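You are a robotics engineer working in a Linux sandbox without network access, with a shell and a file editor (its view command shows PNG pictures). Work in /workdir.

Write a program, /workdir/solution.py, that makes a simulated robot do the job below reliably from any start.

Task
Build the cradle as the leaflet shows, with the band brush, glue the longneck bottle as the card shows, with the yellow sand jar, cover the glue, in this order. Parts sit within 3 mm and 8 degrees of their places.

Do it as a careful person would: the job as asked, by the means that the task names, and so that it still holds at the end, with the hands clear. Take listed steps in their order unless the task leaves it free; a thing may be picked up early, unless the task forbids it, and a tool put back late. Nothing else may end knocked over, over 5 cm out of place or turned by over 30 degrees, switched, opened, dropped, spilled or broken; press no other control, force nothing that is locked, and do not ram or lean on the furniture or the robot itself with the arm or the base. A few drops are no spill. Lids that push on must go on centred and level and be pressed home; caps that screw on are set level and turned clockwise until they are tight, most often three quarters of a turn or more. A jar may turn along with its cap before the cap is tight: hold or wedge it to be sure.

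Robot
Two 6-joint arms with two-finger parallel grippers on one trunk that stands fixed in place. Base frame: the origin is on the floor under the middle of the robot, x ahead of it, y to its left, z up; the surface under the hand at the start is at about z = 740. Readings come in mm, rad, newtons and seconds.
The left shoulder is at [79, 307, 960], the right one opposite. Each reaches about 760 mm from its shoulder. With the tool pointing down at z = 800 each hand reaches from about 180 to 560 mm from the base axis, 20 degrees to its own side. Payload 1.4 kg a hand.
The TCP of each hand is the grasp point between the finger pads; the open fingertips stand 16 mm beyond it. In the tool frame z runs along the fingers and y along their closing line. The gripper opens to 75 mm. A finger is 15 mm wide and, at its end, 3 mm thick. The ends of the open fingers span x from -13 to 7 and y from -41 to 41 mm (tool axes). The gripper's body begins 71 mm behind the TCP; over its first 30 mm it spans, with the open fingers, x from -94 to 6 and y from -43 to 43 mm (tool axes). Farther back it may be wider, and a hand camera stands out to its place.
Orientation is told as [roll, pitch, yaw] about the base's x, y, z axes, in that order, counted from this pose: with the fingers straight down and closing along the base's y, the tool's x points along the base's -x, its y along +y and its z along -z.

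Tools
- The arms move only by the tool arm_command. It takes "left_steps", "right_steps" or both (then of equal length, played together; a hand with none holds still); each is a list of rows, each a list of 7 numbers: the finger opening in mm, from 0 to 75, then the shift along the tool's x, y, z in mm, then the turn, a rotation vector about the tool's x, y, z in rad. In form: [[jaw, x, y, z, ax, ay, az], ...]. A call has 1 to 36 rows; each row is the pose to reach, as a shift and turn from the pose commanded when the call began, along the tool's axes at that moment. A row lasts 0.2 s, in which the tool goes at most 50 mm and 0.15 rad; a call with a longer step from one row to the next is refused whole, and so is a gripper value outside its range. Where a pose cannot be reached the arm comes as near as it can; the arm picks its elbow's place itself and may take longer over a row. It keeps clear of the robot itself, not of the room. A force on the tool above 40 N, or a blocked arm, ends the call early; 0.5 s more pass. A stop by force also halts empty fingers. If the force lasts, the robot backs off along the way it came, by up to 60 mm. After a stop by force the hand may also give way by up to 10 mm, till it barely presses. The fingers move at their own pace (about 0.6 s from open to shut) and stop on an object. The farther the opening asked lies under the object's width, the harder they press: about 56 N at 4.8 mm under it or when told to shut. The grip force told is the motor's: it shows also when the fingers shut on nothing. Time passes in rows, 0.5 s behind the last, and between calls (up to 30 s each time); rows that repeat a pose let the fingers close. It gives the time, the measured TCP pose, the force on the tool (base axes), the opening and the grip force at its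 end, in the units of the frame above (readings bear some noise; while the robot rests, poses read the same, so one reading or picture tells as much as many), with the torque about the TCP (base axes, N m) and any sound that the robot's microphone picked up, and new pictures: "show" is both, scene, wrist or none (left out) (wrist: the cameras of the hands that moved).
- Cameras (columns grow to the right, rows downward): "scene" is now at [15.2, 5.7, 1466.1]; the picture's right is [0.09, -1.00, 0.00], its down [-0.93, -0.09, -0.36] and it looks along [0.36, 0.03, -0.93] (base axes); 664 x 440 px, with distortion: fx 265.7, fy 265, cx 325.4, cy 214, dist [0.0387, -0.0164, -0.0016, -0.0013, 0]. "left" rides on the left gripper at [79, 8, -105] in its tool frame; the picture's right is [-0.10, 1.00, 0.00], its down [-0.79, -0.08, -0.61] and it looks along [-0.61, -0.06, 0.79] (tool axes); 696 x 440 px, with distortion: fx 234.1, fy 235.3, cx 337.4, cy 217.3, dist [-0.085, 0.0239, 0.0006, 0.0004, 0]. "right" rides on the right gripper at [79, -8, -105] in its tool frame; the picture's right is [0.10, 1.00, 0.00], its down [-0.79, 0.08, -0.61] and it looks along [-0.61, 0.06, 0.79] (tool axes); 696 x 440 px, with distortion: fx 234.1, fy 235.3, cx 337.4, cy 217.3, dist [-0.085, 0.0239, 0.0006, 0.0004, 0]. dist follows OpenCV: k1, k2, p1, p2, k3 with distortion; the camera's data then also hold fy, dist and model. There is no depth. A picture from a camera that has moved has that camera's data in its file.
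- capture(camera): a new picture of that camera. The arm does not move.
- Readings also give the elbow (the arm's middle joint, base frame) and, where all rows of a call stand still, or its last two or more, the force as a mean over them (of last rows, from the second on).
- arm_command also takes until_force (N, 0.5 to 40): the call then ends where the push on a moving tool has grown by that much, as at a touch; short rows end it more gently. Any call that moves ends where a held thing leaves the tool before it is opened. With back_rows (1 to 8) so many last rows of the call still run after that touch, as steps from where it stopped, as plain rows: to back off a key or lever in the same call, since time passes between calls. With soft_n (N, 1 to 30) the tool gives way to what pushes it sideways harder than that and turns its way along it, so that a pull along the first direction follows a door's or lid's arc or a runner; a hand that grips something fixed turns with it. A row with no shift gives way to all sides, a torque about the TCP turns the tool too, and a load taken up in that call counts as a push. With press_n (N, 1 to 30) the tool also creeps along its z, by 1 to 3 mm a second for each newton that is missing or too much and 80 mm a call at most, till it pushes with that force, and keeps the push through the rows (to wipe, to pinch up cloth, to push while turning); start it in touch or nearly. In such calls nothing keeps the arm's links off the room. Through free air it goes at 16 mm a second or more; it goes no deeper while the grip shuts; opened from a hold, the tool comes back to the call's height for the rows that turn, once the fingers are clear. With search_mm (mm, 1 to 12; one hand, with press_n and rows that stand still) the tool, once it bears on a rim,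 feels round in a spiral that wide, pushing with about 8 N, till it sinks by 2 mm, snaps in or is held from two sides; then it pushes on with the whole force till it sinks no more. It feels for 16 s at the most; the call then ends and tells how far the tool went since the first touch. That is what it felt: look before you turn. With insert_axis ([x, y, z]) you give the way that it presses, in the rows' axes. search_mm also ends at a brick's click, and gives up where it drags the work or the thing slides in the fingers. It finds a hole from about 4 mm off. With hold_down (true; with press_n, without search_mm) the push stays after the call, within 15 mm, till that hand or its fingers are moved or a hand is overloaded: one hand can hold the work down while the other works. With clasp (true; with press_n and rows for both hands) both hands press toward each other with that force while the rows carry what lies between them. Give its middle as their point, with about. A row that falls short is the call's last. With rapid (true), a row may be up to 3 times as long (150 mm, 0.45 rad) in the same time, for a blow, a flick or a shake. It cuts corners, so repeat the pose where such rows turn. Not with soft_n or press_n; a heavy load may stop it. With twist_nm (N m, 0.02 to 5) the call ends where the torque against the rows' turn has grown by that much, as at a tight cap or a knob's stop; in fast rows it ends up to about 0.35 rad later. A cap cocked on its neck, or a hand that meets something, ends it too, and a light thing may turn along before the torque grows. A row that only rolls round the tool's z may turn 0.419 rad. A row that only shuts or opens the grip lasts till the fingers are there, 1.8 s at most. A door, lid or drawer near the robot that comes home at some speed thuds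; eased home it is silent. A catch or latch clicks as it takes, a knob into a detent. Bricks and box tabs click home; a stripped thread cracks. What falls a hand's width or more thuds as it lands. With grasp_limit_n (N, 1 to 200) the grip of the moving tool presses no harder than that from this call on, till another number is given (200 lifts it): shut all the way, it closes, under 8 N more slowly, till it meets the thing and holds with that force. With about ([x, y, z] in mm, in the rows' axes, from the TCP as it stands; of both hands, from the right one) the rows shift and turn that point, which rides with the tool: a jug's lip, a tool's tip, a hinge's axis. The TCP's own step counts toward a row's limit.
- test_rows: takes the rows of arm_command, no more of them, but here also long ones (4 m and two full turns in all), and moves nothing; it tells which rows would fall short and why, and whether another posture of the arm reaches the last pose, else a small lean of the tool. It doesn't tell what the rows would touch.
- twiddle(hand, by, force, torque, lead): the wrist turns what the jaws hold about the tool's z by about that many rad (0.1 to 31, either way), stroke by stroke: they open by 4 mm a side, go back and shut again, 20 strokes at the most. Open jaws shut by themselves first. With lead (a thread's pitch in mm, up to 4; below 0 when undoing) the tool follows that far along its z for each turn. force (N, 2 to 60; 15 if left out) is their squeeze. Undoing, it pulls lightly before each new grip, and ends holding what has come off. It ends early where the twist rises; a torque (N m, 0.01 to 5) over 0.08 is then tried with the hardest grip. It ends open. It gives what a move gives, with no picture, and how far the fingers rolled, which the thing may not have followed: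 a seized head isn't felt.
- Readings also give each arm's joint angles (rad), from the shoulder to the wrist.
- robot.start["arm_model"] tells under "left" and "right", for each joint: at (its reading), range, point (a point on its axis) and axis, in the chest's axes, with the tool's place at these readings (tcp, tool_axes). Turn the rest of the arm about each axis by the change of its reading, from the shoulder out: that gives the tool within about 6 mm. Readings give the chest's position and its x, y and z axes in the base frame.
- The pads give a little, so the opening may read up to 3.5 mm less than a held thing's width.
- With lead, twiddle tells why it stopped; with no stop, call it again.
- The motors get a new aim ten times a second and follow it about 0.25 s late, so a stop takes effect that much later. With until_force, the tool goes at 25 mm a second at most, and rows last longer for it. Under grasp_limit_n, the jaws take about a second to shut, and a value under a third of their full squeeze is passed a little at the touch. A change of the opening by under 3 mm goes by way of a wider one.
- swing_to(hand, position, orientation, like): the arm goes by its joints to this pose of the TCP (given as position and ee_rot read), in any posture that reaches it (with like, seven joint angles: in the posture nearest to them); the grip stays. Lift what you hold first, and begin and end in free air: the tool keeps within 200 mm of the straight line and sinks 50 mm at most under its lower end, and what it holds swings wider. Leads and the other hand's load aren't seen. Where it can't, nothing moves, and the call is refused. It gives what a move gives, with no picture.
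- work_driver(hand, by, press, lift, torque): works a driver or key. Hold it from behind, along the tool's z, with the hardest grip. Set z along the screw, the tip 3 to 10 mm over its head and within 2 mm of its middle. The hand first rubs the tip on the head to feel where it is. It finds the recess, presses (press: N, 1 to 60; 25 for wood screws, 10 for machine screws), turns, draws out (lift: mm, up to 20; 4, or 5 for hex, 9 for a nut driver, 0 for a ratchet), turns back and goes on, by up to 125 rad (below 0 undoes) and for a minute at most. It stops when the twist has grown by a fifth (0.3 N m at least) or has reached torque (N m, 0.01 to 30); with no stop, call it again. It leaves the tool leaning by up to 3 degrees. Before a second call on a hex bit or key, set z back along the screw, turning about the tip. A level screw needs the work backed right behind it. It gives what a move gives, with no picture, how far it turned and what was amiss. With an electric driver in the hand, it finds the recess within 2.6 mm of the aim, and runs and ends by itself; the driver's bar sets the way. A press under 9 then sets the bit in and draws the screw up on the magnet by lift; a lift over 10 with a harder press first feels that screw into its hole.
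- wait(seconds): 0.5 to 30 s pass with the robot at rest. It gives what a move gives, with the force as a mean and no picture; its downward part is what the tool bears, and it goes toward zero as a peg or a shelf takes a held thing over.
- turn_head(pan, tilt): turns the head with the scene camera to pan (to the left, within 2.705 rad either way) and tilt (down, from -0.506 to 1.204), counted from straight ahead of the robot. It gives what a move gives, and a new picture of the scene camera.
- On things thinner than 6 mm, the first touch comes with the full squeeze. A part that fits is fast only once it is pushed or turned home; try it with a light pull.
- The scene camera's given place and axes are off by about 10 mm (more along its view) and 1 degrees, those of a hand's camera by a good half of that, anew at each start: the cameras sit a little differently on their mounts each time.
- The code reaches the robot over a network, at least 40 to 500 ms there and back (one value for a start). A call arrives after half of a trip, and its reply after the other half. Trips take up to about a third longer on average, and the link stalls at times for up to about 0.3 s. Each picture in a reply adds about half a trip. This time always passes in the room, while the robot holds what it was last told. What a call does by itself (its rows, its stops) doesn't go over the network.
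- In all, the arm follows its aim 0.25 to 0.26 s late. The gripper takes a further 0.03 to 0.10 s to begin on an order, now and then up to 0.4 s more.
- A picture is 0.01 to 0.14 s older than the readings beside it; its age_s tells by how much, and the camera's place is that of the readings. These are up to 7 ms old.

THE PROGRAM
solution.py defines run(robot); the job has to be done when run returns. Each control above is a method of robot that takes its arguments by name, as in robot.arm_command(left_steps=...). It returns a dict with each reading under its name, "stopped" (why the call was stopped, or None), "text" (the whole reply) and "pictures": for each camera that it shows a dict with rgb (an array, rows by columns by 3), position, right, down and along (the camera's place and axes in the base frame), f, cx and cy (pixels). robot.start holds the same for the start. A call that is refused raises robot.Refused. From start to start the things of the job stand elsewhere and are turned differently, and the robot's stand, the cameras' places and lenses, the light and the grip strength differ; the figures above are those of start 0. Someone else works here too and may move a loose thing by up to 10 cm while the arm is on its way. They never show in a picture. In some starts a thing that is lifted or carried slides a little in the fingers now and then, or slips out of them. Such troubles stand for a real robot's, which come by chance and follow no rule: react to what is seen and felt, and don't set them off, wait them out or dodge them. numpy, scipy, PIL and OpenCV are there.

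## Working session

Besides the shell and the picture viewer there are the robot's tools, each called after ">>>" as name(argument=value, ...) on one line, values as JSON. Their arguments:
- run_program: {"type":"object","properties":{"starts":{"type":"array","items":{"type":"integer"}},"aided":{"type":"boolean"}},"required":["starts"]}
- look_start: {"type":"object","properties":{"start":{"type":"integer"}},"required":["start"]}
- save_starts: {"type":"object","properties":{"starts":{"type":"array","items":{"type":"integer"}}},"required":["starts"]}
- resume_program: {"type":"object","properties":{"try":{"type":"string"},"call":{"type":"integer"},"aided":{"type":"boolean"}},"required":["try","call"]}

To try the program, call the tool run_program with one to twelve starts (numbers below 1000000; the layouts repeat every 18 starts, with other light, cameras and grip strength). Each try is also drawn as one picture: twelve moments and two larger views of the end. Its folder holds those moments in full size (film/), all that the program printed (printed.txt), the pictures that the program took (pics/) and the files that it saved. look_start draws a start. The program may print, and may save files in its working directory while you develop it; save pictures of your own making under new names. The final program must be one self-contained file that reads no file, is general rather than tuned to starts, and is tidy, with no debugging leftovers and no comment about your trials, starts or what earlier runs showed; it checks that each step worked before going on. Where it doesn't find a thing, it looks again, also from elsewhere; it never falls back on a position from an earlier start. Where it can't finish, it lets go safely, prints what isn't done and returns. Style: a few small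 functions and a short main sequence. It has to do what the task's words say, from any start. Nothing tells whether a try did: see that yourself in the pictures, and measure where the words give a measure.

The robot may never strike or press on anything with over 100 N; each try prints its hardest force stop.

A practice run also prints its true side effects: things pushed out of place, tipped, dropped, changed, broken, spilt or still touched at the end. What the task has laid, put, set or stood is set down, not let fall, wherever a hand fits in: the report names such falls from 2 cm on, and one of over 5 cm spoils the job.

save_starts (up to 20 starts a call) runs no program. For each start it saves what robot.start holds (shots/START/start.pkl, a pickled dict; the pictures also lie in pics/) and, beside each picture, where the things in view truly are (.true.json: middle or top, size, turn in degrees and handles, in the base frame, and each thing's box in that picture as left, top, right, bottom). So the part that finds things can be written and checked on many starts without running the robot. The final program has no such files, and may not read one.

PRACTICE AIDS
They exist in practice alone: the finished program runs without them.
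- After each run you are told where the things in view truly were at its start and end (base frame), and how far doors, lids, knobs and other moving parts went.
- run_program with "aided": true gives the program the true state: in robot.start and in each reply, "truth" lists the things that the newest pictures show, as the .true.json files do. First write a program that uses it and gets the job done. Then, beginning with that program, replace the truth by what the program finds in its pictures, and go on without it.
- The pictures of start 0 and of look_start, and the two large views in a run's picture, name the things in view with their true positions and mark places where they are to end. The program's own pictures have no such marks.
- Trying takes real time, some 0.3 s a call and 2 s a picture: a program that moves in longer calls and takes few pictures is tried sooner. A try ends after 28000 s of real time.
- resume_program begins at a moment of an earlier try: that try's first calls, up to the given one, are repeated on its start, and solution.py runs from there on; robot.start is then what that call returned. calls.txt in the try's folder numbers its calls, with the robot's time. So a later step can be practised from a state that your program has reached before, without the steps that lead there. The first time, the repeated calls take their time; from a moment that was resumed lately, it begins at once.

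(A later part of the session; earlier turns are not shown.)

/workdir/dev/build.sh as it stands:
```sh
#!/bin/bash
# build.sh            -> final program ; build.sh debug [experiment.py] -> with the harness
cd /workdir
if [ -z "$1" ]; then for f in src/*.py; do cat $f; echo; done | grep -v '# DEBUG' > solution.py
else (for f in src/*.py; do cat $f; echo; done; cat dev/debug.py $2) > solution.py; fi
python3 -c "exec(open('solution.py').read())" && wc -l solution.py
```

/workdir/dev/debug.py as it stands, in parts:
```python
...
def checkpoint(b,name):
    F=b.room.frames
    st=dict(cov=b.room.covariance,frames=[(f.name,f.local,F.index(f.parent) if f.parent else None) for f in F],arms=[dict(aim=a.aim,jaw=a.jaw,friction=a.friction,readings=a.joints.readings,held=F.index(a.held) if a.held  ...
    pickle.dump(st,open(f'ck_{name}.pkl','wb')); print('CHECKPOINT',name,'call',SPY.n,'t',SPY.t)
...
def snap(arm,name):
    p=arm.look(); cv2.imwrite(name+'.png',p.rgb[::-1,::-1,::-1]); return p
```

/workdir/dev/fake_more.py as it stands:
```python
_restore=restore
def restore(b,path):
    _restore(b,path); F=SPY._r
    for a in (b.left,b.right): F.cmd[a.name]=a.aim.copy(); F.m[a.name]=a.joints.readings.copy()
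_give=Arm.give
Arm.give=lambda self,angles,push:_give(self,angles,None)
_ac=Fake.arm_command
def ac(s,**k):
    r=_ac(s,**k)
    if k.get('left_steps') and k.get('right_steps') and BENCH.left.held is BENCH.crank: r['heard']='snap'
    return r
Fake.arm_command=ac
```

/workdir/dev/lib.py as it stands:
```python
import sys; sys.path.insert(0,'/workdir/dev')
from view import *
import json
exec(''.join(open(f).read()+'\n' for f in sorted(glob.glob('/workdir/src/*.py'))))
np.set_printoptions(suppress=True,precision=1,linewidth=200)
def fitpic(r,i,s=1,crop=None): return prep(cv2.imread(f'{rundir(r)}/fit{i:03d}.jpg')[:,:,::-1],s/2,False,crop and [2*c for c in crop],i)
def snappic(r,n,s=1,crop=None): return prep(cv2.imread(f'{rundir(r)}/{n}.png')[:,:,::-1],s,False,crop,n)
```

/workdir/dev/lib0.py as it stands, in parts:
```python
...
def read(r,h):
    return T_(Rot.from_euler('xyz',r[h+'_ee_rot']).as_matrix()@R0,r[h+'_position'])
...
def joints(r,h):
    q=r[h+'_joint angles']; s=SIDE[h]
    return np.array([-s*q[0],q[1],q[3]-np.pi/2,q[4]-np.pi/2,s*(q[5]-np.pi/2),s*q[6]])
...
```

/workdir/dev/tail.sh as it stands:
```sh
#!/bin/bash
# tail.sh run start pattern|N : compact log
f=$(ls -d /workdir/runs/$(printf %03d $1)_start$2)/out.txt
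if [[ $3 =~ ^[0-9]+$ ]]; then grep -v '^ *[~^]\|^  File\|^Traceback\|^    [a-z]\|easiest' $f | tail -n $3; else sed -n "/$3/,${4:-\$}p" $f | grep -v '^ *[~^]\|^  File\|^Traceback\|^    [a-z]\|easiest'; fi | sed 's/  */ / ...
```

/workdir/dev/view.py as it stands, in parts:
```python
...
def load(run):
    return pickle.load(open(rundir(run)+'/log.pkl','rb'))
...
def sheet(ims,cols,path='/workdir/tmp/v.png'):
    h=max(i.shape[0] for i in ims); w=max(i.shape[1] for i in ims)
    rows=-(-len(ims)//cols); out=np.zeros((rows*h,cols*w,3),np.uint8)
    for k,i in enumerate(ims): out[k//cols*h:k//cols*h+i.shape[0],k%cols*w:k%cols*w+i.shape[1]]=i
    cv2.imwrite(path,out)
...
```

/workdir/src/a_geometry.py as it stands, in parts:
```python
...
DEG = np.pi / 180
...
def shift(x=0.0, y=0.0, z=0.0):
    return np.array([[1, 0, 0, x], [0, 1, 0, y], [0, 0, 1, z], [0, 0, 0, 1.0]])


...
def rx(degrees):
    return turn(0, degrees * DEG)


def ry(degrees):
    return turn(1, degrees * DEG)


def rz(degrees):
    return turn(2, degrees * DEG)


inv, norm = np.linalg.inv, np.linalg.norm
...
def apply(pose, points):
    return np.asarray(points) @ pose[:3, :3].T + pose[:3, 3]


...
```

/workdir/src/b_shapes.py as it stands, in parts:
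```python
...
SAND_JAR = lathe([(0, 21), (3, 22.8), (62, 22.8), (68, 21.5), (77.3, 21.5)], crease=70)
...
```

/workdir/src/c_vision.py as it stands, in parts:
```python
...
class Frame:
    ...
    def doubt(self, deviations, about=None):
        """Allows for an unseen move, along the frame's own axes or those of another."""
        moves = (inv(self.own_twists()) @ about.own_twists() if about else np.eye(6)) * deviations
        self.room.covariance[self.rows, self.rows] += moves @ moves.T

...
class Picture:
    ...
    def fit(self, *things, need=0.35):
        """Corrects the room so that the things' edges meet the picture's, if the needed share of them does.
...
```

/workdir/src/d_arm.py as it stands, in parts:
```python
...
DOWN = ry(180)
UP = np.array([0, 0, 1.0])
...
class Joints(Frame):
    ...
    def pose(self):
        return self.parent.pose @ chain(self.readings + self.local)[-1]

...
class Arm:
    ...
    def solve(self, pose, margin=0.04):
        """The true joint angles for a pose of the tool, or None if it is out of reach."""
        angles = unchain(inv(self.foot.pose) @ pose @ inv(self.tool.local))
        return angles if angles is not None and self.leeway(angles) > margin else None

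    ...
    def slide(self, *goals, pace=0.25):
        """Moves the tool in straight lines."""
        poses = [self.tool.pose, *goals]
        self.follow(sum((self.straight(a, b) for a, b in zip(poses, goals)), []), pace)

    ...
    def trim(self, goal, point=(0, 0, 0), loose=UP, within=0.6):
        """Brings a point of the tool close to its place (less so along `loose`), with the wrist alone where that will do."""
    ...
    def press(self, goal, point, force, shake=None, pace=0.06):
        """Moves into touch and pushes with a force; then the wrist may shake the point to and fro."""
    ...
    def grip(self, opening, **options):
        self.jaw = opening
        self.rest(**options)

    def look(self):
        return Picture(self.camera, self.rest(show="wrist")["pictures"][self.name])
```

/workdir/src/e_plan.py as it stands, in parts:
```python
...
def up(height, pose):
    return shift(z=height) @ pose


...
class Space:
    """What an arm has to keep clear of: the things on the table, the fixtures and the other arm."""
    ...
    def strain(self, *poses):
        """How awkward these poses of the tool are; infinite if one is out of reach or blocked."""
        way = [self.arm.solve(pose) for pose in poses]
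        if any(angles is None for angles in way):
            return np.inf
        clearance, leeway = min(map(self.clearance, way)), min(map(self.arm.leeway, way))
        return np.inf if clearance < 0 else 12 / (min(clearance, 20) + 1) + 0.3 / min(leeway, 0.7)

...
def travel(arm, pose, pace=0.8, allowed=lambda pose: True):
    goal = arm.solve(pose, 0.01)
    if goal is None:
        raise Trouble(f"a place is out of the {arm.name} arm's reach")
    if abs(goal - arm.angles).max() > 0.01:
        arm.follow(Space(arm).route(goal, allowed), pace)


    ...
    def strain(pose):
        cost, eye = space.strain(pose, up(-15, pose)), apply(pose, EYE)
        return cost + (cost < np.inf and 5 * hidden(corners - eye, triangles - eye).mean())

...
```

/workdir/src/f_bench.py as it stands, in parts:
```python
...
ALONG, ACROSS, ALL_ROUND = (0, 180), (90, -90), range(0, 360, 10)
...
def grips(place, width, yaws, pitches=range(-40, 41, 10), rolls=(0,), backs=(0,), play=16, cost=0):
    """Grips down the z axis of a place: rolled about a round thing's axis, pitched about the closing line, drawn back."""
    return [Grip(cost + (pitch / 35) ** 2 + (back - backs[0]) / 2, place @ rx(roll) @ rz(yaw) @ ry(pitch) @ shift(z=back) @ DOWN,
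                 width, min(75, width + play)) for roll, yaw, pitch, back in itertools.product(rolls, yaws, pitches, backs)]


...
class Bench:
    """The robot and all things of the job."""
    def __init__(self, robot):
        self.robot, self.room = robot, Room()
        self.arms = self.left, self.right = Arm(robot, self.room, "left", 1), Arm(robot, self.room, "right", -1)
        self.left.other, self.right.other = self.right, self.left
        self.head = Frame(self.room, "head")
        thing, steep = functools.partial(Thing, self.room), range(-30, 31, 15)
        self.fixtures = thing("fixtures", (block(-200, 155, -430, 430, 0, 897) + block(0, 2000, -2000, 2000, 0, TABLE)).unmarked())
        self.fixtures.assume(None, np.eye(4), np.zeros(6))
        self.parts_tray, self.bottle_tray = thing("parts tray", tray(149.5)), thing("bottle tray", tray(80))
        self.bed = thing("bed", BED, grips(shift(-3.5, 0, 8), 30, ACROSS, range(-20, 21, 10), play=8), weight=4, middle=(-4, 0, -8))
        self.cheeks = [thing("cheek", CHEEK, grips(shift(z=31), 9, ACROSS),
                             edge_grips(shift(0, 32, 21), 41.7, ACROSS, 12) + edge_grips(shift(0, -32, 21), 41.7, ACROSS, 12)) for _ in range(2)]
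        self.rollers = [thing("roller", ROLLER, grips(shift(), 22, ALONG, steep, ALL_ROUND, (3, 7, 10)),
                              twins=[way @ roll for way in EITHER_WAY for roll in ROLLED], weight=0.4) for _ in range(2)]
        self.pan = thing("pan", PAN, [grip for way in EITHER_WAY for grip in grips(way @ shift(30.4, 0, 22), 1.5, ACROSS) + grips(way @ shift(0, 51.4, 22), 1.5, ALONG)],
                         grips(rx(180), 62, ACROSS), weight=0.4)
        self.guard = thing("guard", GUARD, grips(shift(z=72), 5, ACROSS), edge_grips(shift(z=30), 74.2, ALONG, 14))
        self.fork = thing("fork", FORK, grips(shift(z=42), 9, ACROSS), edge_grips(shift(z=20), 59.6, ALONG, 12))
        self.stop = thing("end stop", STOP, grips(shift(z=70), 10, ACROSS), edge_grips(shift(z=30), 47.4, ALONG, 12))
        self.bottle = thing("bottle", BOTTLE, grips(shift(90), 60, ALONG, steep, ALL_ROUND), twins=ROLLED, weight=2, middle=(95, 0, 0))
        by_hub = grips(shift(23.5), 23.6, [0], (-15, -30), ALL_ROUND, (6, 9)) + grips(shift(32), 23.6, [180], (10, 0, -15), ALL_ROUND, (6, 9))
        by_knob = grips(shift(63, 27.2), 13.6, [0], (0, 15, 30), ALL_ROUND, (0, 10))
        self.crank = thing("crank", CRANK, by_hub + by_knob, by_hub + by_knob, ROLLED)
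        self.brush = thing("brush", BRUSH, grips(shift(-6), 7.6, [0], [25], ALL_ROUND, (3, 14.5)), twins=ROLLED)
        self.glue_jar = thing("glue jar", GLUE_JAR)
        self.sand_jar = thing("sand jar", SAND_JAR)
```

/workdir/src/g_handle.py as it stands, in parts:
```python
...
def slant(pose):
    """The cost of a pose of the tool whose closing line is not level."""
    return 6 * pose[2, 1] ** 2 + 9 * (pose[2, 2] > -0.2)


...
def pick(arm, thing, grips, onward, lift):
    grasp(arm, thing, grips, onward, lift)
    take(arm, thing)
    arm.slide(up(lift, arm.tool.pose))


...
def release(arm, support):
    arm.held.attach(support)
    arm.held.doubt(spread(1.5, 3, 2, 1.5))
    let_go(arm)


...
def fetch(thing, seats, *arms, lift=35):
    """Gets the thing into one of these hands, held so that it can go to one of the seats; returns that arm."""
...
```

View /workdir/tmp/v.png

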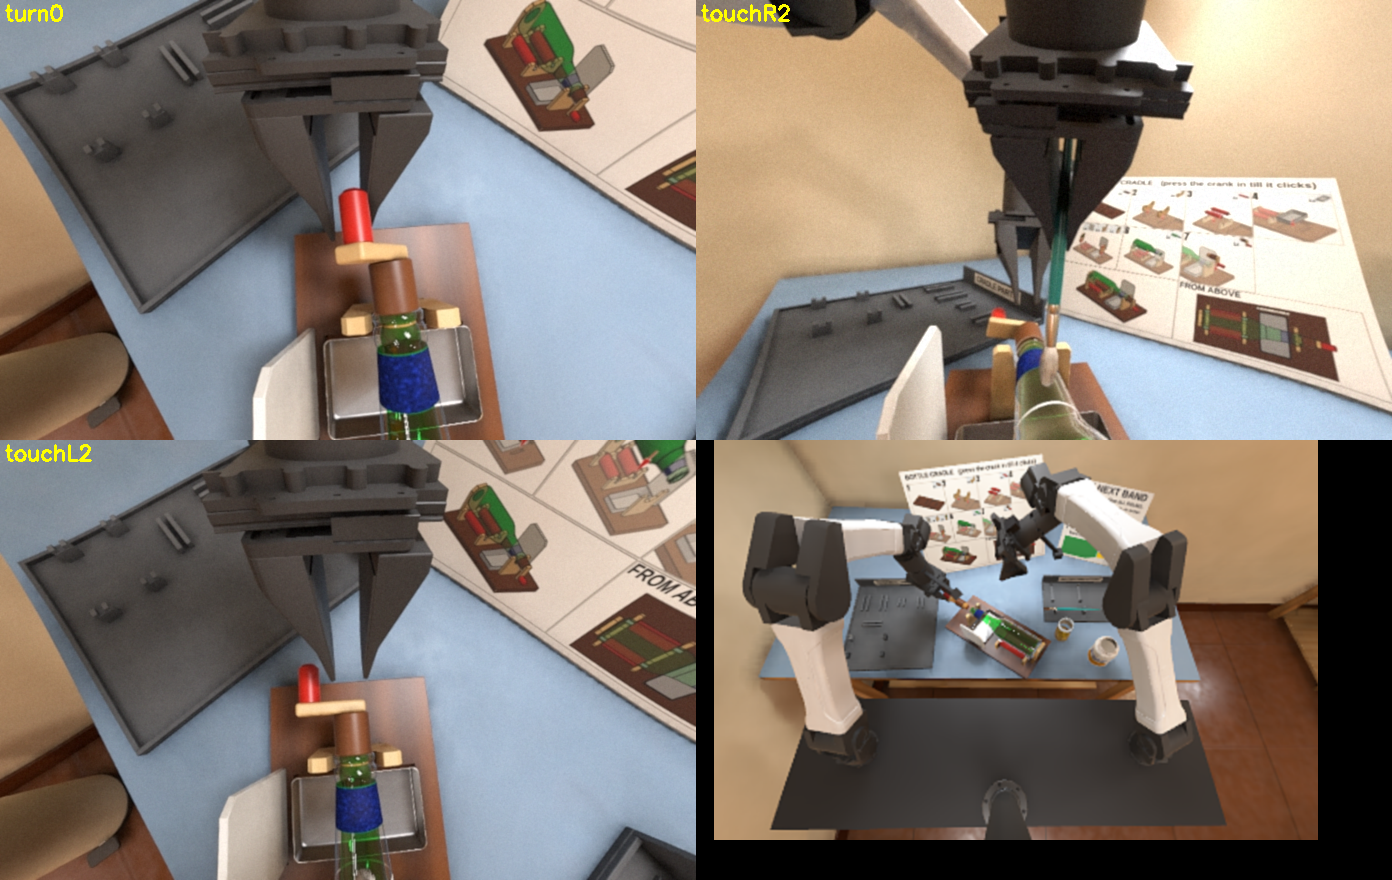

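```bash
cd /workdir && cat > dev/s1.py <<'EOF'
def experiment(robot):
    b=Bench(robot); L=b.left; R=b.right; bed=b.bed
    restore(b,'/workdir/runs/013_start23/ck_built.pkl')
    jar=b.sand_jar; print(jar.place, b.glue_jar.place)
    for X,Y,yaw in ((383,24,56),(383,0,75),(383,0,90)):
        bed.local=shift(X,Y,756)@rz(yaw)
        kp=lambda a,lean,p: bed.pose@shift(149.7,0,53)@rx(-a)@shift(z=27.2)@rx(a-lean)@ry(p)@DOWN
        sp=Space(L,[b.crank],22)
        for p in (10,25,35,45): print(yaw,'pitch',p,[round(max(sp.strain(kp(a,l,p)) for a in range(0,360,45)),1) for l in range(-50,71,10)])
        r0=L.joints.readings
        jar.parent,jl=R.tool,jar.local; R.held=jar; out=[]
        for p in range(-80,61,10):
            jar.local=inv(shift(z=42)@ry(p)@DOWN); sps=[]
            for a,l in ((0,0),(-90,-10),(90,45)):
                L.joints.readings=L.solve(kp(a,l,20),-1)-L.joints.local; sps.append(Space(R,[],46))
            for psi in range(0,360,15):
                for phi in range(-180,180,15):
                    P=[bed.pose@shift(40,0,53+17+h)@rz(phi)@ry(t)@shift(-21.5,0,-77.3)@rz(psi)@inv(jar.local) for t,h in ((60,25),(90,15),(120,15))]
                    c=sps[0].strain(*P)
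                    if c<np.inf: out.append((round(max(s.strain(*P) for s in sps),1),p,psi,phi))
        out.sort()
        for phi in range(-180,180,15): print('  phi',phi,[tuple(map(float,o[:3])) for o in out if o[3]==phi][:5])
        jar.parent,jar.local=None,jl; R.held=None; L.joints.readings=r0
EOF
dev/build.sh debug dev/s1.py && time python3 dev/fake.py 5 | sed 's/np.float64//g; s/\.0\b//g'
```

```text
1311 solution.py
######## layout 5
[ 389. -177.  740.] [ 317. -282.  740.]
56 pitch 10 [inf, inf, inf, inf, inf, (1.7), (1.7), (2), (2.1), (2.2), (2.2), (6.3), (4.8)]
56 pitch 25 [inf, inf, inf, inf, inf, (4), (1.9), (2.1), (2.4), (2.4), (2.3), (2.1), (2.1)]
56 pitch 35 [inf, inf, inf, inf, inf, inf, (2.1), (2.1), (2.2), (2.3), (2.3), (2.4), (7.7)]
56 pitch 45 [inf, inf, inf, inf, inf, inf, inf, (4.7), (2.3), (4), inf, inf, inf]
Traceback (most recent call last):
  File "<string>", line 1283, in run
  File "<string>", line 1303, in experiment
TypeError: unsupported operand type(s) for -: 'NoneType' and 'float'
END calls 0 t 0 cpu 1
real	0m0.928s
user	0m1.005s
sys	0m0.070s
```

```bash
cd /workdir && sed -i 's/for a,l in ((0,0),(-90,-10),(90,45))/for a,l in ((0,10),(-90,10),(90,55))/' dev/s1.py && dev/build.sh debug dev/s1.py && time python3 dev/fake.py 5 | sed 's/np.float64//g; s/\.0\b//g; s/, /,/g' | grep -v '\[\]'
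```

```text
1311 solution.py
######## layout 5
[ 389. -177.  740.] [ 317. -282.  740.]
56 pitch 10 [inf,inf,inf,inf,inf,(1.7),(1.7),(2),(2.1),(2.2),(2.2),(6.3),(4.8)]
56 pitch 25 [inf,inf,inf,inf,inf,(4),(1.9),(2.1),(2.4),(2.4),(2.3),(2.1),(2.1)]
56 pitch 35 [inf,inf,inf,inf,inf,inf,(2.1),(2.1),(2.2),(2.3),(2.3),(2.4),(7.7)]
56 pitch 45 [inf,inf,inf,inf,inf,inf,inf,(4.7),(2.3),(4),inf,inf,inf]
  phi -135 [(9.3,50,225),(11.8,40,225)]
  phi -120 [(9.8,50,225),(9.9,50,195),(10.4,40,195),(11.1,-70,15),(11.1,40,225)]
  phi 60 [(9.2,-70,315)]
  phi 75 [(2.1,-80,330),(3,60,150),(3.1,-70,330),(3.2,-80,315),(3.3,50,150)]
  phi 90 [(1.5,60,150),(1.5,60,165),(1.6,50,150),(1.7,60,135),(1.8,50,165)]
  phi 105 [(1.4,50,150),(1.4,60,135),(1.4,60,150),(1.6,50,165),(1.6,60,165)]
  phi 120 [(1.4,50,150),(1.4,60,135),(1.4,60,150),(1.8,50,135),(2.3,60,120)]
  phi 135 [(1.6,60,135),(1.9,50,135),(2.1,40,150),(2.3,50,150),(3.5,60,150)]
75 pitch 10 [inf,inf,inf,inf,(1.9),(1.7),(1.9),(2.1),(2.3),(2.4),(2.4),(6.7),inf]
75 pitch 25 [inf,inf,inf,inf,(2),(1.6),(1.9),(2.2),(2.4),(2.5),(2.3),(2.3),inf]
75 pitch 35 [inf,inf,inf,inf,(1.9),(1.5),(1.8),(2),(2.2),(2.3),(2.2),(2.3),(8.5)]
75 pitch 45 [inf,inf,inf,inf,(1.9),(1.5),(1.6),(1.9),(2.1),(3.9),inf,inf,inf]
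  phi -135 [(9.1,50,225),(11.1,40,225),(inf,-60,15)]
  phi -120 [(9.7,-70,15),(9.8,-60,15),(10,60,195),(10.4,-80,45),(10.4,-70,45)]
  phi 60 [(7.2,60,135),(8.9,50,135),(9.5,-70,315)]
  phi 75 [(2.4,60,150),(2.5,50,150),(2.5,50,165),(2.6,60,135),(2.7,40,150)]
  phi 90 [(1.4,50,150),(1.4,50,165),(1.4,60,150),(1.5,60,135),(1.5,60,165)]
  phi 105 [(1.4,50,150),(1.4,60,150),(1.5,60,135),(1.6,50,165),(1.8,40,165)]
  phi 120 [(1.4,60,135),(1.5,50,150),(1.6,60,150),(1.9,50,135),(2.2,60,120)]
  phi 135 [(1.8,50,135),(2,60,135),(2.3,50,150),(2.4,40,150),(5.1,50,120)]
90 pitch 10 [inf,inf,inf,(2.5),(2.5),(2.4),(2.7),(3),(3.2),(3.2),(3.3),inf,inf]
90 pitch 25 [inf,inf,(2.6),(2.4),(2.2),(2),(2.3),(2.6),(2.8),(2.9),(2.9),inf,inf]
90 pitch 35 [inf,inf,(2.4),(2.2),(2),(1.8),(2.1),(2.4),(2.6),(2.6),(2.6),inf,inf]
90 pitch 45 [inf,(4.8),(2.3),(2),(1.8),(1.7),(1.9),(2.1),(2.3),(4.1),inf,inf,inf]
  phi -135 [(9.7,50,225),(10.7,40,225),(inf,-60,15)]
  phi -120 [(9.6,-80,45),(9.8,-70,45),(12.4,-70,15),(inf,-80,15)]
  phi 60 [(6.5,60,135),(7.6,50,135),(13.3,-70,315),(inf,40,165)]
  phi 75 [(2.2,50,165),(2.3,40,165),(2.3,50,150),(2.4,60,150),(2.5,60,135)]
  phi 90 [(1.4,50,150),(1.4,50,165),(1.4,60,150),(1.5,40,165),(1.5,60,135)]
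  phi 105 [(1.4,60,135),(1.5,50,150),(1.5,60,150),(1.6,50,165),(2,40,165)]
  phi 120 [(1.5,50,150),(1.6,60,135),(1.7,50,135),(1.9,60,120),(3,40,150)]
  phi 135 [(1.7,50,135),(2.2,40,150),(2.9,50,150),(3.4,40,135),(4.3,50,120)]
END calls 0 t 0 cpu 15
real	0m15.019s
user	0m15.124s
sys	0m0.066s
```

```bash
cd /workdir && cat > dev/e7.py <<'EOF'
AXIS=shift(z=53)
def at_knob(b,lean):
    knob=apply(inv(b.bed.pose)@b.crank.pose,(65,27.2,0))
    return b.bed.pose@shift(*knob)@rx(-lean)@ry(28)@DOWN
def knob_angle(b):
    k=apply(inv(b.bed.pose@AXIS)@b.crank.pose,(61,27.2,0)); return k.round(1),round(np.arctan2(k[1],k[2])/DEG)
def true_in_bed(name):
    c=[t['centre'] for t in TRUTH['now'] if t['name']==name]
    if c: return ((np.array(c[0])-(383,24,809))@rz(56)[:3,:3]).round(1)
def true_angle():
    k=true_in_bed('crank cork')
    if k is not None: return k,round(np.arctan2(k[1],k[2])/DEG)
def turn_crank(b,angle,lean=8,force=15):
    arm=b.left
    arm.slide(at_knob(b,lean),pace=.6)
    p=arm.look(); p.fit(b.bed,b.fork,b.pan); p.fit(b.crank)
    arm.trim(at_knob(b,lean),loose=arm.tool.pose[:3,2],within=.9)
    print('  knob',knob_angle(b),true_angle(),true_in_bed('longneck bottle'),true_in_bed('neck fork'))
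    arm.grip(0,grasp_limit_n=force)
    start,axis=arm.tool.pose,b.bed.pose@AXIS
    arm.slide(*[axis@rx(-a)@inv(axis)@start for a in np.linspace(0,angle,7)[1:]],pace=.5)
    b.bottle.local=b.bottle.local@rx(-angle); b.bottle.doubt(np.array([1,0,0,5*DEG,0,0]))
    arm.grip(26)
def upright(p,yaw,lean): return shift(*p)@rz(yaw)@ry(lean)@ry(-90)@shift(91.5)
def experiment(robot):
    b=Bench(robot); L=b.left; R=b.right; bed=b.bed
    restore(b,'/workdir/runs/013_start23/ck_built.pkl')
    th=b.brush; jar=b.glue_jar; b.brush_home=th.local
    dip=lambda h: upright(jar.place+(0,0,h),0,15)
    fetch(th,[dip(130)],R); R.look().fit(th)
    L.jaw=32; travel(L,at_knob(b,15)@shift(z=-35)); L.look().fit(b.crank,bed)
    for i in range(3): turn_crank(b,52); snap(L,f'turn{i}')
    travel(R,dip(120)@inv(th.local)); p=R.look(); p.fit(jar,need=.3); p.fit(th,need=.3)
    R.slide(dip(110)@inv(th.local),dip(52)@inv(th.local)); R.slide(dip(110)@inv(th.local)); snap(R,'dipped')
    spot=lambda x,h: upright(apply(bed.pose,(x,0,53+16.5+h)),40,15)@inv(th.local)
    travel(R,spot(30,25)); R.look().fit(bed); tip=apply(th.local,(-91.5,0,0))
    checkpoint(b,'over')
    for j,x in enumerate((28,46)):
        R.slide(spot(x,6)); R.trim(spot(x,6),tip); R.press(spot(x,-1),tip,-1*UP)
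        for i in range(7):
            turn_crank(b,52); snap(R,f'ringR{j}{i}'); print('tip',apply(inv(bed.pose)@R.tool.pose,tip)-(0,0,69.5))
        R.slide(spot(x,30)); snap(L,f'endL{j}'); snap(R,f'endR{j}')
    checkpoint(b,'rings')
    seats=b.brush_home@np.array(th.twins); base=b.bottle_tray.pose
    seat=min(seats,key=lambda s: slant(base@s@inv(th.local)))
    travel(R,up(35,base@seat@inv(th.local))); p=R.look(); p.fit(b.bottle_tray); p.fit(th); base=b.bottle_tray.pose
    R.slide(up(10,base@seat@inv(th.local))); R.trim(up(10,base@seat@inv(th.local))); R.slide(base@seat@inv(th.local),pace=.06); release(R,b.bottle_tray); snap(R,'brushback')
    jar=b.sand_jar; b.jar_home=jar.pose
    pick(R,jar,grips(shift(z=46),45.6,range(0,360,15),(45,),play=24),lambda g:0,60); R.look().fit(jar)
    pour=lambda x,y,h,t: bed.pose@shift(x,y,70+h)@rz(100)@ry(t)@shift(-21.5,0,-77.3)@rz(150)@shift(z=46)@ry(45)@DOWN
    travel(R,pour(38,-25,80,20),pace=.5,allowed=lambda p:(p@jar.local)[2,2]>.75)
    R.slide(pour(38,-15,45,45)); p=snap(R,'pre'); p.fit(jar); p.fit(bed)
    checkpoint(b,'pour')
    for t in range(55,111,5):
        R.slide(pour(38,-6,np.interp(t,(55,85),(28,14)),t),pace=.15); robot.wait(seconds=1); snap(R,f'pourR{t}'); snap(L,f'pourL{t}')
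        checkpoint(b,f'pour{t}')
    R.slide(pour(38,-10,30,60),pour(38,-15,45,45))
EOF
dev/build.sh debug dev/e7.py && time python3 dev/fake.py 5 | tail -22 | cut -c1-200
```

```text
1345 solution.py
tip [46.31 -0.12 -1.47]
  knob (array([141.6, -24.4,  10.1]), -68) (array([-387.9, -227.9,  -58. ]), -104) [-140.2 -287.5  -30. ] [273.5  47.  -29. ]
tip [46.31 -0.12 -1.47]
  knob (array([141.6,  -6.5,  25.2]), -15) (array([-387.9, -227.9,  -58. ]), -104) [-140.2 -287.5  -30. ] [273.5  47.  -29. ]
tip [46.31 -0.12 -1.47]
  knob (array([141.6,  16.3,  20.4]), 39) (array([-387.9, -227.9,  -58. ]), -104) [-140.2 -287.5  -30. ] [273.5  47.  -29. ]
tip [46.31 -0.12 -1.47]
  knob (array([141.5,  26.6,  -0.6]), 91) (array([-387.9, -227.9,  -58. ]), -104) [-140.2 -287.5  -30. ] [273.5  47.  -29. ]
tip [46.31 -0.12 -1.47]
  knob (array([141.5,  16.5, -21.6]), 143) (array([-387.9, -227.9,  -58. ]), -104) [-140.2 -287.5  -30. ] [273.5  47.  -29. ]
tip [46.31 -0.12 -1.47]
CHECKPOINT rings call 138 t 242.09999999999943
  easiest grip the sand jar 3.16
  easiest come near the sand jar -6.61
  easiest grip the sand jar 3.16
Traceback (most recent call last):
  File "<string>", line 1283, in run
  File "<string>", line 1337, in experiment
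  File "<string>", line 981, in pick
  File "<string>", line 971, in grasp
Trouble: missed the sand jar
END calls 153 t 267.94999999999936 cpu 4
real	0m4.114s
user	0m4.415s
sys	0m0.088s
```

```bash
cd /workdir && python3 - <<'EOF'
p='src/f_bench.py'; s=open(p).read()
s=s.replace('''thing("sand jar", SAND_JAR)''','''thing("sand jar", SAND_JAR, grips(shift(z=46), 45.6, ALL_ROUND, (45,), play=24), weight=1.3, middle=(0, 0, 30))''')
open(p,'w').write(s)
EOF
dev/build.sh debug dev/e7.py && time python3 dev/fake.py 5 | tail -8 | cut -c1-200
```

```text
1345 solution.py
CHECKPOINT pour80 call 182 t 303.3999999999991
CHECKPOINT pour85 call 186 t 307.4499999999991
CHECKPOINT pour90 call 190 t 311.49999999999903
CHECKPOINT pour95 call 194 t 315.549999999999
CHECKPOINT pour100 call 198 t 319.59999999999894
CHECKPOINT pour105 call 202 t 323.6499999999989
CHECKPOINT pour110 call 206 t 327.69999999999885
END calls 207 t 335.24999999999886 cpu 5
real	0m4.941s
user	0m5.277s
sys	0m0.123s
```

>>> resume_program(try="013_start23", call=332, aided=true)

```text
start 23: the program ran to its end; ended at 1168 s after 245 calls; force stops 0; side effects: cradle crank is still touched; picture: runs/015_start23/film.png
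truly, at the start (base frame, mm): cradle bed middle [387.0, 42.0, 748.0], turned 87.0 degrees; roller cheek middle [489.0, 447.0, 767.0], turned -87.0 degrees; roller cheek middle [491.0, 392.0, 767.0], turned -87.0 degrees; rubber roller middle [311.0, 406.0, 762.0], turned -48.0 degrees; rubber roller middle [365.0, 409.0, 762.0], turned -48.0 degrees; end stop middle [494.0, 337.0, 789.0], turned -87.0 degrees; neck fork middle [497.0, 277.0, 780.0], turned -87.0 degrees; catch pan middle [349.0, 278.0, 757.0], turned -87.0 degrees; sand guard middle [413.0, 411.0, 794.0], turned -87.0 degrees; longneck bottle middle [543.0, -253.0, 779.0], turned 106.0 degrees; crank cork middle [355.0, -425.0, 751.0], turned 106.0 degrees; band brush middle [470.0, -212.0, 765.0], turned 90.0 degrees; yellow sand jar middle [387.0, -175.0, 779.0], turned 75.0 degrees; glue jar middle [315.0, -280.0, 787.0], turned 110.0 degrees; cradle parts tray middle [418.0, 349.0, 761.0], turned -87.0 degrees; bottle and brush tray middle [515.0, -255.0, 761.0], turned -90.0 degrees
truly, at the end (base frame, mm): cradle bed middle [383.0, 24.0, 748.0], turned 56.0 degrees; roller cheek middle [318.0, -74.0, 767.0], turned -124.0 degrees; roller cheek middle [369.0, 3.0, 767.0], turned -124.0 degrees; rubber roller middle [323.0, -22.0, 776.0], turned 146.0 degrees; end stop middle [305.0, -92.0, 789.0], turned -124.0 degrees; neck fork middle [432.0, 98.0, 781.0], turned -124.0 degrees; catch pan middle [407.0, 58.0, 757.0], turned -124.0 degrees; sand guard middle [352.0, 95.0, 794.0], turned 56.0 degrees; longneck bottle middle [372.0, 7.0, 809.0], turned -33.0 degrees; crank cork middle [443.0, 125.0, 797.0], turned 147.0 degrees; band brush middle [477.0, -217.0, 762.0], turned 76.0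 degrees; yellow sand jar middle [457.0, 34.0, 852.0], turned 90.0 degrees; cradle parts tray middle [419.0, 348.0, 761.0], turned -87.0 degrees; bottle cradle leaflet middle [757.0, 84.0, 873.0], turned -75.0 degrees; bottle and brush tray middle [513.0, -253.0, 761.0], turned -90.0 degrees; glue jar middle [315.0, -280.0, 787.0], turned 110.0 degrees
```

```bash
cd /workdir && grep -v '^  fit\|easiest' runs/015_start23/out.txt | sed 's/array//g; s/  */ /g' | cut -c1-150; python3 -c "
exec(open('dev/lib.py').read())
sheet([snappic(15,f'pourR{t}',.66) for t in (55,70,80,90,100,110)],3)
"
```

```text
 knob (([140.8, 12.4, 22.9]), 28) (([117. , 5.3, 10. ]), 28) [-20.2 -0.4 0. ] [ 89.3 -0.1 -29. ]
 knob (([142.3, 26.1, 5.1]), 79) (([118.9, 11.5, 2. ]), 80) [-18. -0.1 0. ] [ 89.3 -0.1 -29. ]
 knob (([144. , 21.2, -17.2]), 129) (([120. , 9.8, -8. ]), 129) [-17.5 -0.9 0. ] [ 89.3 -0.1 -29. ]
CHECKPOINT over call 42 t 791.2
 knob (([143.9, -0. , -27.6]), -180) (([119.2, 12.8, -7. ]), 119) [-18.3 2.1 1. ] [ 89. 2.1 -27. ]
tip [31.41 -5.47 -2.23]
 knob (([144. , -21.3, -17.2]), -129) (([118.9, 7.9, -11. ]), 144) [-18. -0.1 0. ] [ 88.7 0.8 -28. ]
tip [31.66 -5.53 -2.09]
 knob (([144. , -26.3, 6. ]), -77) (([118.9, 7.9, -11. ]), 144) [-18. -0.1 0. ] [ 88.7 0.8 -28. ]
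tip [31.83 -6. -2.75]
 knob (([142.9, 11.9, 23.7]), 27) (([118.9, 7.9, -11. ]), 144) [-18.6 0.7 0. ] [ 88.7 0.8 -28. ]
tip [31.65 -6.98 -2.73]
 knob (([142.5, 25.8, 7.3]), 74) (([118.7, 2.9, -13. ]), 167) [-18. -0.1 0. ] [ 89.3 -0.1 -28. ]
tip [32.1 -7.09 -3.24]
 knob (([142.5, 22.1, -16.1]), 126) (([117. , 16.2, -8. ]), 116) [-19.1 1.6 2. ] [ 88.7 4.4 -25. ]
tip [32.99 -9.42 -3.27]
 knob (([142.4, 1.4, -27.5]), 177) (([116.4, 17. , -8. ]), 115) [-20.3 3.2 2. ] [ 88.7 4.4 -25. ]
tip [32.1 -7.59 -4.18]
 knob (([142.5, -20.4, -18.3]), -132) (([118.1, 7.3, -11. ]), 146) [-19.4 0.2 0. ] [ 89.3 -0.1 -28. ]
tip [47.79 -1.91 -1.27]
 knob (([141.9, -24. , 11.4]), -65) (([118.1, 7.3, -11. ]), 146) [-19.4 0.2 0. ] [ 89.3 -0.1 -28. ]
tip [50.02 -1.28 -1.22]
 knob (([142.3, 2.4, 26.1]), 5) (([118.1, 7.3, -11. ]), 146) [-19.4 0.2 0. ] [ 89.3 -0.1 -29. ]
tip [51.12 -0.95 -1.48]
 knob (([142.3, 22.5, 13.9]), 58) (([117.5, 26.2, 0. ]), 90) [-18.6 4.3 2. ] [ 88.4 6.6 -23. ]
tip [50.19 -3.12 -2.84]
 knob (([142.2, 25.3, -9.4]), 110) (([115.2, 40.3, -4. ]), 96) [-18.6 11.5 5. ] [ 88.9 16.6 -17. ]
tip [49.18 -2.97 -4.56]
 knob (([142.1, 8.6, -26. ]), 162) (([116., 30., -4.]), 98) [-20. 8.2 4. ] [ 89.2 10.7 -20. ]
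tip [48.54 -2.88 -5.91]
 knob (([142.1, -14.7, -23.1]), -147) (([116., 30., -4.]), 98) [-20. 8.2 4. ] [ 88.7 11.6 -20. ]
tip [47.71 -2.76 -7.15]
CHECKPOINT rings call 171 t 1037.6
CHECKPOINT pour call 196 t 1084.8
CHECKPOINT pour55 call 200 t 1091.8
CHECKPOINT pour60 call 204 t 1098.1
CHECKPOINT pour65 call 208 t 1104.3
CHECKPOINT pour70 call 212 t 1110.5
CHECKPOINT pour75 call 216 t 1116.6
CHECKPOINT pour80 call 220 t 1122.7
CHECKPOINT pour85 call 224 t 1128.8
CHECKPOINT pour90 call 228 t 1135.1
CHECKPOINT pour95 call 232 t 1141.2
CHECKPOINT pour100 call 236 t 1147.3
CHECKPOINT pour105 call 240 t 1153.5
CHECKPOINT pour110 call 244 t 1159.8
END calls 245 t 1167.6 cpu 14
```

View /workdir/tmp/v.png

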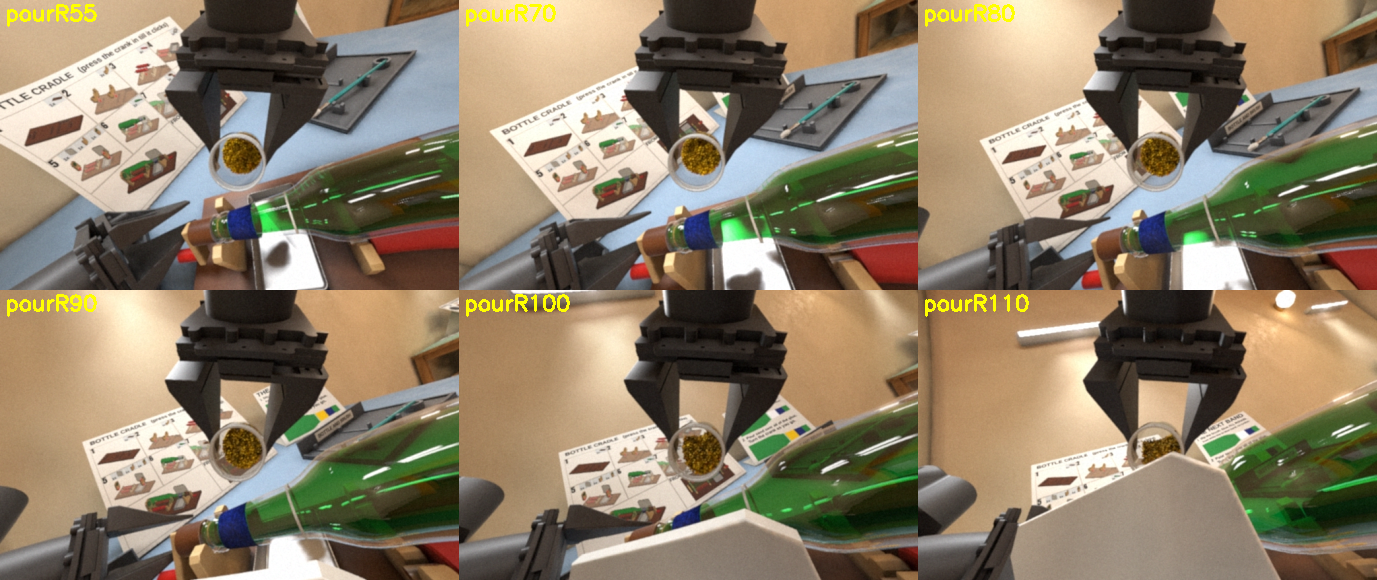

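```bash
cd /workdir && dev/tail.sh 15 23 400 | head -24; python3 -c "
exec(open('dev/lib.py').read())
c=(200,130,500,440)
sheet([snappic(15,'turn0',1.5,c),snappic(15,'turn1',1.5,c),snappic(15,'turn2',1.5,c),fitpic(15,16,1.5,c),fitpic(15,18,1.5,c),fitpic(15,26,1.5,c)],3)
"
```

```text
 fit1 [2] brush+bottle tray 2 0.84 [0.1 -0.7 0.2 0 -0.1 0 ] T [-2.2 3.9 -0.2]
 fit2 [2] brush 1 0.83 [0.1 0 -0.1 0 0 0 ] T [-2.2 4 -0.2]
 fit3 [4] brush 1 0.89 [0.2 0.5 -0.1 0 0 0 ] T [-2.2 4 -0.2]
 fit4 [6] brush 1 0.69 [0.2 0.1 -0.3 0 -0.1 0 ] T [-2.3 4 -0.1]
 fit5 [11] brush 1 0.75 [0 -0.9 -0.8 -0.1 0 0.1] T [-1.8 4.1 1.9]
 fit6 [13] crank+bed 2 0.85 [-0.5 0.2 -0.1 2.1 0.1 -0.4] T [-3.9 2.3 0.6]
 fit7 [15] bed+fork 3 0.80 [0 0.7 0 0.1 0.1 0 ] T [-3.3 2.2 0 ]
 fit8 [15] crank 1 0.80 [0 0.2 0 0.1 0 0.1] T [-2.7 2.2 0.4]
 knob (array([140.8, 12.4, 22.9]), 28) (array([117 , 5.3, 10 ]), 28) [-20.2 -0.4 0 ] [89.3 -0.1 -29 ]
 fit9 [23] bed+fork 3 0.86 [-0.2 0.9 0.4 0.2 0.1 0 ] T [-3.2 2.1 0 ]
 fit10 [23] crank 1 0.80 [1.6 0 0.1 2.1 0 0.1] T [-2.5 2.5 0.1]
 knob (array([142.3, 26.1, 5.1]), 79) (array([118.9, 11.5, 2 ]), 80) [-18 -0.1 0 ] [89.3 -0.1 -29 ]
 fit11 [30] bed+fork 3 0.83 [0.1 0.6 0.6 0.1 0 0 ] T [-3.2 2.1 0 ]
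 fit12 [30] crank 1 0.81 [1.7 0.2 0.1 1.3 0 0.1] T [-3.1 2.2 -0.2]
 knob (array([144 , 21.2, -17.2]), 129) (array([120 , 9.8, -8 ]), 129) [-17.5 -0.9 0 ] [89.3 -0.1 -29 ]
 fit13 [37] glue jar 1 0.71 [-3.7 -4.5 0.2 0 0 0 ] T [-6.3 3.7 0 ]
 fit14 [37] brush 1 0.68 [0 0 -0.4 0 0.2 0 ] T [-4.2 2.2 -0.9]
 fit15 [42] bed 1 0.94 [0.2 -0.3 0.1 0 0 0 ] T [-2.5 2 0 ]
CHECKPOINT over call 42 t 791.2
 fit16 [49] bed+fork 3 0.42 [-0.9 0.4 0.9 0.1 0 0.1] T [-2.4 2 0 ]
 fit17 [49] crank 1 0.33 FAIL [0 0 0 0 0 -0.] T [-11.2 7.4 2.4]
 knob (array([143.9, 0 , -27.6]), -180) (array([119.2, 12.8, -7 ]), 119) [-18.3 2.1 1 ] [89 2.1 -27 ]
tip [31.41 -5.47 -2.23]
 fit18 [58] bed+fork 3 0.69 [0.5 0.1 0.8 -0.1 0.1 0 ] T [-2.4 2 0 ]
```

View /workdir/tmp/v.png

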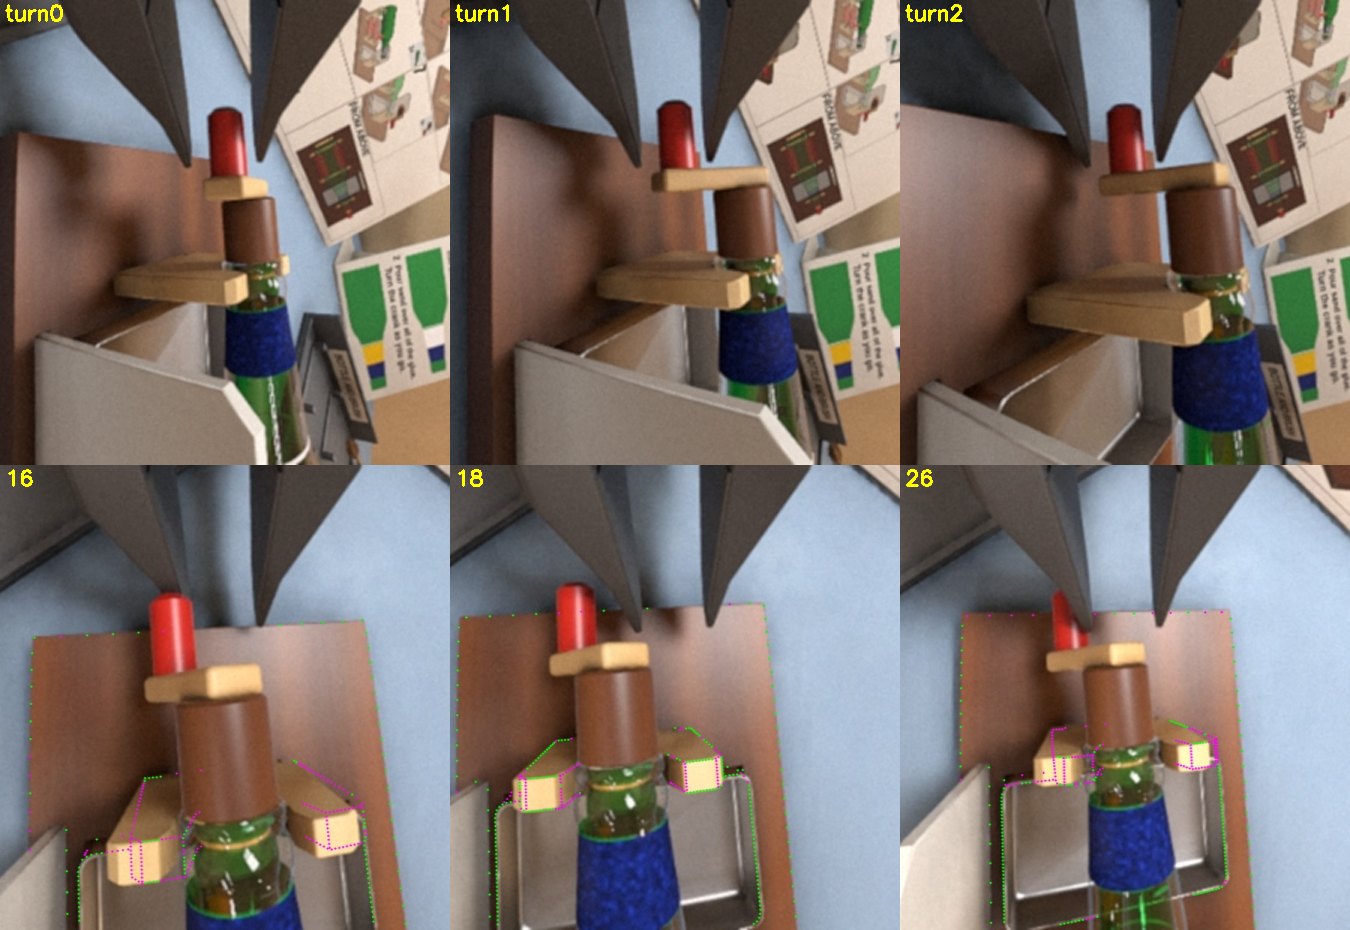

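```bash
cd /workdir && python3 -c "
exec(open('dev/lib.py').read())
L=load(15)
for r in L[15:62]:
    T={t['name']:t for t in r.get('truth') or []}
    f=lambda n: ((np.array(T[n]['centre'])-(383,24,809))@rz(56)[:3,:3]) if n in T else None
    k=f('crank cork')
    tool=inv(shift(385.5,22,809)@rz(56))@r['tool']
    print(r['n'],r['hand'][0],r['caller'][-2],r['args'].get('show',''),k,None if k is None else round(np.arctan2(k[1],k[2])/DEG),f('neck fork'),tool[:3,3],r['left_gripper_width'],r['left_finger_force'])
" | sed 's/  */ /g'
```

```text
15 l look wrist [117. 5.3 10. ] 28 [ 89.3 -0.1 -29. ] [146.7 12.5 22.8] 31.9 0.0
16 l trim [117. 5.3 10. ] 28 [ 89.3 -0.1 -29. ] [146. 13.3 23.8] 31.9 0.0
17 l trim [117. 5.3 10. ] 28 [ 89.3 -0.1 -29. ] [146.2 12.5 23.8] 31.9 0.0
18 l grip [117. 5.3 10. ] 28 [ 89.3 -0.1 -29. ] [146.7 11.6 23.6] 13.0 10.9
19 l slide [118.4 12.3 2. ] 81 [ 89.3 -0.1 -29. ] [147.7 26.1 4.9] 13.2 10.8
20 l grip [118.9 11.5 2. ] 80 [ 89.3 -0.1 -29. ] [147.5 26.2 4.7] 26.1 0.1
21 l look wrist [118.9 11.5 2. ] 80 [ 89.3 -0.1 -29. ] [148.1 26.6 4. ] 26.1 0.1
22 l slide [118.9 11.5 2. ] 80 [ 89.3 -0.1 -29. ] [148. 24.4 4.8] 26.1 0.1
23 l look wrist [118.9 11.5 2. ] 80 [ 89.3 -0.1 -29. ] [147.5 26.1 4. ] 26.1 0.0
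24 l trim [118.9 11.5 2. ] 80 [ 89.3 -0.1 -29. ] [146.7 26.6 4.4] 26.1 0.0
25 l grip [118.4 12.3 2. ] 81 [ 89.3 -0.1 -29. ] [145.7 27.1 5.3] 13.0 14.0
26 l slide [120. 9.8 -8. ] 129 [ 89.3 -0.1 -28. ] [146.1 21.2 -17.6] 13.0 14.3
27 l grip [120. 9.8 -8. ] 129 [ 89.3 -0.1 -29. ] [145.8 21.7 -18.5] 25.9 0.1
28 l look wrist [120. 9.8 -8. ] 129 [ 89.3 -0.1 -29. ] [145.8 21.7 -18.5] 25.9 0.1
29 l slide [120. 9.8 -8. ] 129 [ 89.3 -0.1 -29. ] [149. 20. -16.6] 25.9 0.1
30 l look wrist [120. 9.8 -8. ] 129 [ 89.3 -0.1 -29. ] [149.1 20. -17. ] 25.9 0.0
31 l trim [120. 9.8 -8. ] 129 [ 89.3 -0.1 -29. ] [148.6 21.1 -17.3] 25.9 0.0
32 l grip [119.8 12. -8. ] 124 [ 88.7 0.8 -28. ] [147.7 23.2 -16.9] 13.3 12.4
33 l slide [120.6 1.8 -13. ] 172 [ 89.3 -0.1 -29. ] [148.3 1.4 -27.5] 13.3 12.1
34 l grip [121.2 0.9 -13. ] 176 [ 89.3 -0.1 -29. ] [148.2 1.5 -27.9] 26.2 0.1
35 l look wrist [121.2 0.9 -13. ] 176 [ 89.3 -0.1 -29. ] [147.6 2.3 -29.1] 26.2 0.0
36 r travel [121.2 0.9 -13. ] 176 [ 89.3 -0.1 -29. ] [-279. -130.7 139.5] 26.2 0.0
37 r look wrist [121.2 0.9 -13. ] 176 [ 89.3 -0.1 -29. ] [-279.5 -130.5 138.9] 26.2 0.1
38 r slide [121.2 0.9 -13. ] 176 [ 89.3 -0.1 -29. ] [-278.5 -133.2 68.8] 26.2 0.0
39 r slide [121.2 0.9 -13. ] 176 [ 89.3 -0.1 -29. ] [-276.9 -133.1 127.5] 26.2 0.1
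40 r look wrist [121.2 0.9 -13. ] 176 [ 89.3 -0.1 -29. ] [-277.3 -132.6 127.9] 26.2 0.0
41 r travel [121.2 0.9 -13. ] 176 [ 89.3 -0.1 -29. ] [ 47.5 -4.5 124.4] 26.2 0.0
42 r look wrist [121.2 0.9 -13. ] 176 [ 89.3 -0.1 -29. ] [ 47.8 -4.6 123.8] 26.2 0.0
43 r slide [121.2 0.9 -12. ] 176 [ 89.3 -0.1 -29. ] [ 47.4 -3.1 108.1] 26.2 0.1
44 r trim [121.2 0.9 -12. ] 176 [ 89.3 -0.1 -29. ] [ 46.9 -5. 108.2] 26.2 0.0
45 r trim [121.2 0.9 -12. ] 176 [ 89.3 -0.1 -29. ] [ 45.9 -5.8 107.6] 26.2 0.0
46 r trim [121.2 0.9 -12. ] 176 [ 89.3 -0.1 -29. ] [ 46.1 -5.1 107.6] 26.2 0.0
47 r experiment [121.2 0.9 -13. ] 176 [ 89.3 -0.1 -29. ] [ 47.5 -4.2 102.2] 26.2 0.0
48 l slide [120. 9.8 -10. ] 136 [ 89. 2.1 -27. ] [159.6 -2.3 -34.6] 26.2 0.1
49 l look wrist [119.5 10.6 -10. ] 133 [ 89. 2.1 -27. ] [159.1 -1.4 -34.4] 26.2 0.1
50 l trim [119.8 12. -8. ] 124 [ 89. 2.1 -27. ] [156.3 0.6 -31.4] 26.2 0.7
51 l trim [119.2 12.8 -7. ] 119 [ 89. 2.1 -27. ] [155.8 1.8 -30.3] 26.2 0.4
52 l trim [119.2 12.8 -7. ] 119 [ 89. 2.1 -27. ] [155.5 2.2 -30.1] 26.2 0.0
53 l grip [117.9 2.3 -5. ] 155 [ 89. -1.5 -28. ] [155. 4.2 -29.2] 0.0 0.1
54 l slide [118.9 7.9 -11. ] 144 [ 88.7 0.8 -28. ] [154.4 -18.7 -21.3] 0.0 0.0
55 l grip [118.9 7.9 -11. ] 144 [ 88.7 0.8 -28. ] [153.9 -18.5 -22.2] 25.9 0.1
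56 r look wrist [118.9 7.9 -11. ] 144 [ 88.7 0.8 -28. ] [ 48.4 -10.7 99.7] 25.9 0.0
57 l slide [118.9 7.9 -11. ] 144 [ 88.7 0.8 -28. ] [149.4 -21.6 -17.4] 25.9 0.0
58 l look wrist [118.9 7.9 -11. ] 144 [ 88.7 0.8 -28. ] [149.1 -20.1 -17.5] 25.9 0.0
59 l trim [118.9 7.9 -11. ] 144 [ 88.7 0.8 -28. ] [148.3 -21.7 -16.3] 25.9 0.0
60 l trim [118.9 7.9 -11. ] 144 [ 88.7 0.8 -28. ] [148.2 -20.6 -16.4] 25.9 0.1
61 l grip [118.9 7.9 -11. ] 144 [ 88.7 0.8 -28. ] [147.4 -18. -16. ] 0.0 42.4
```

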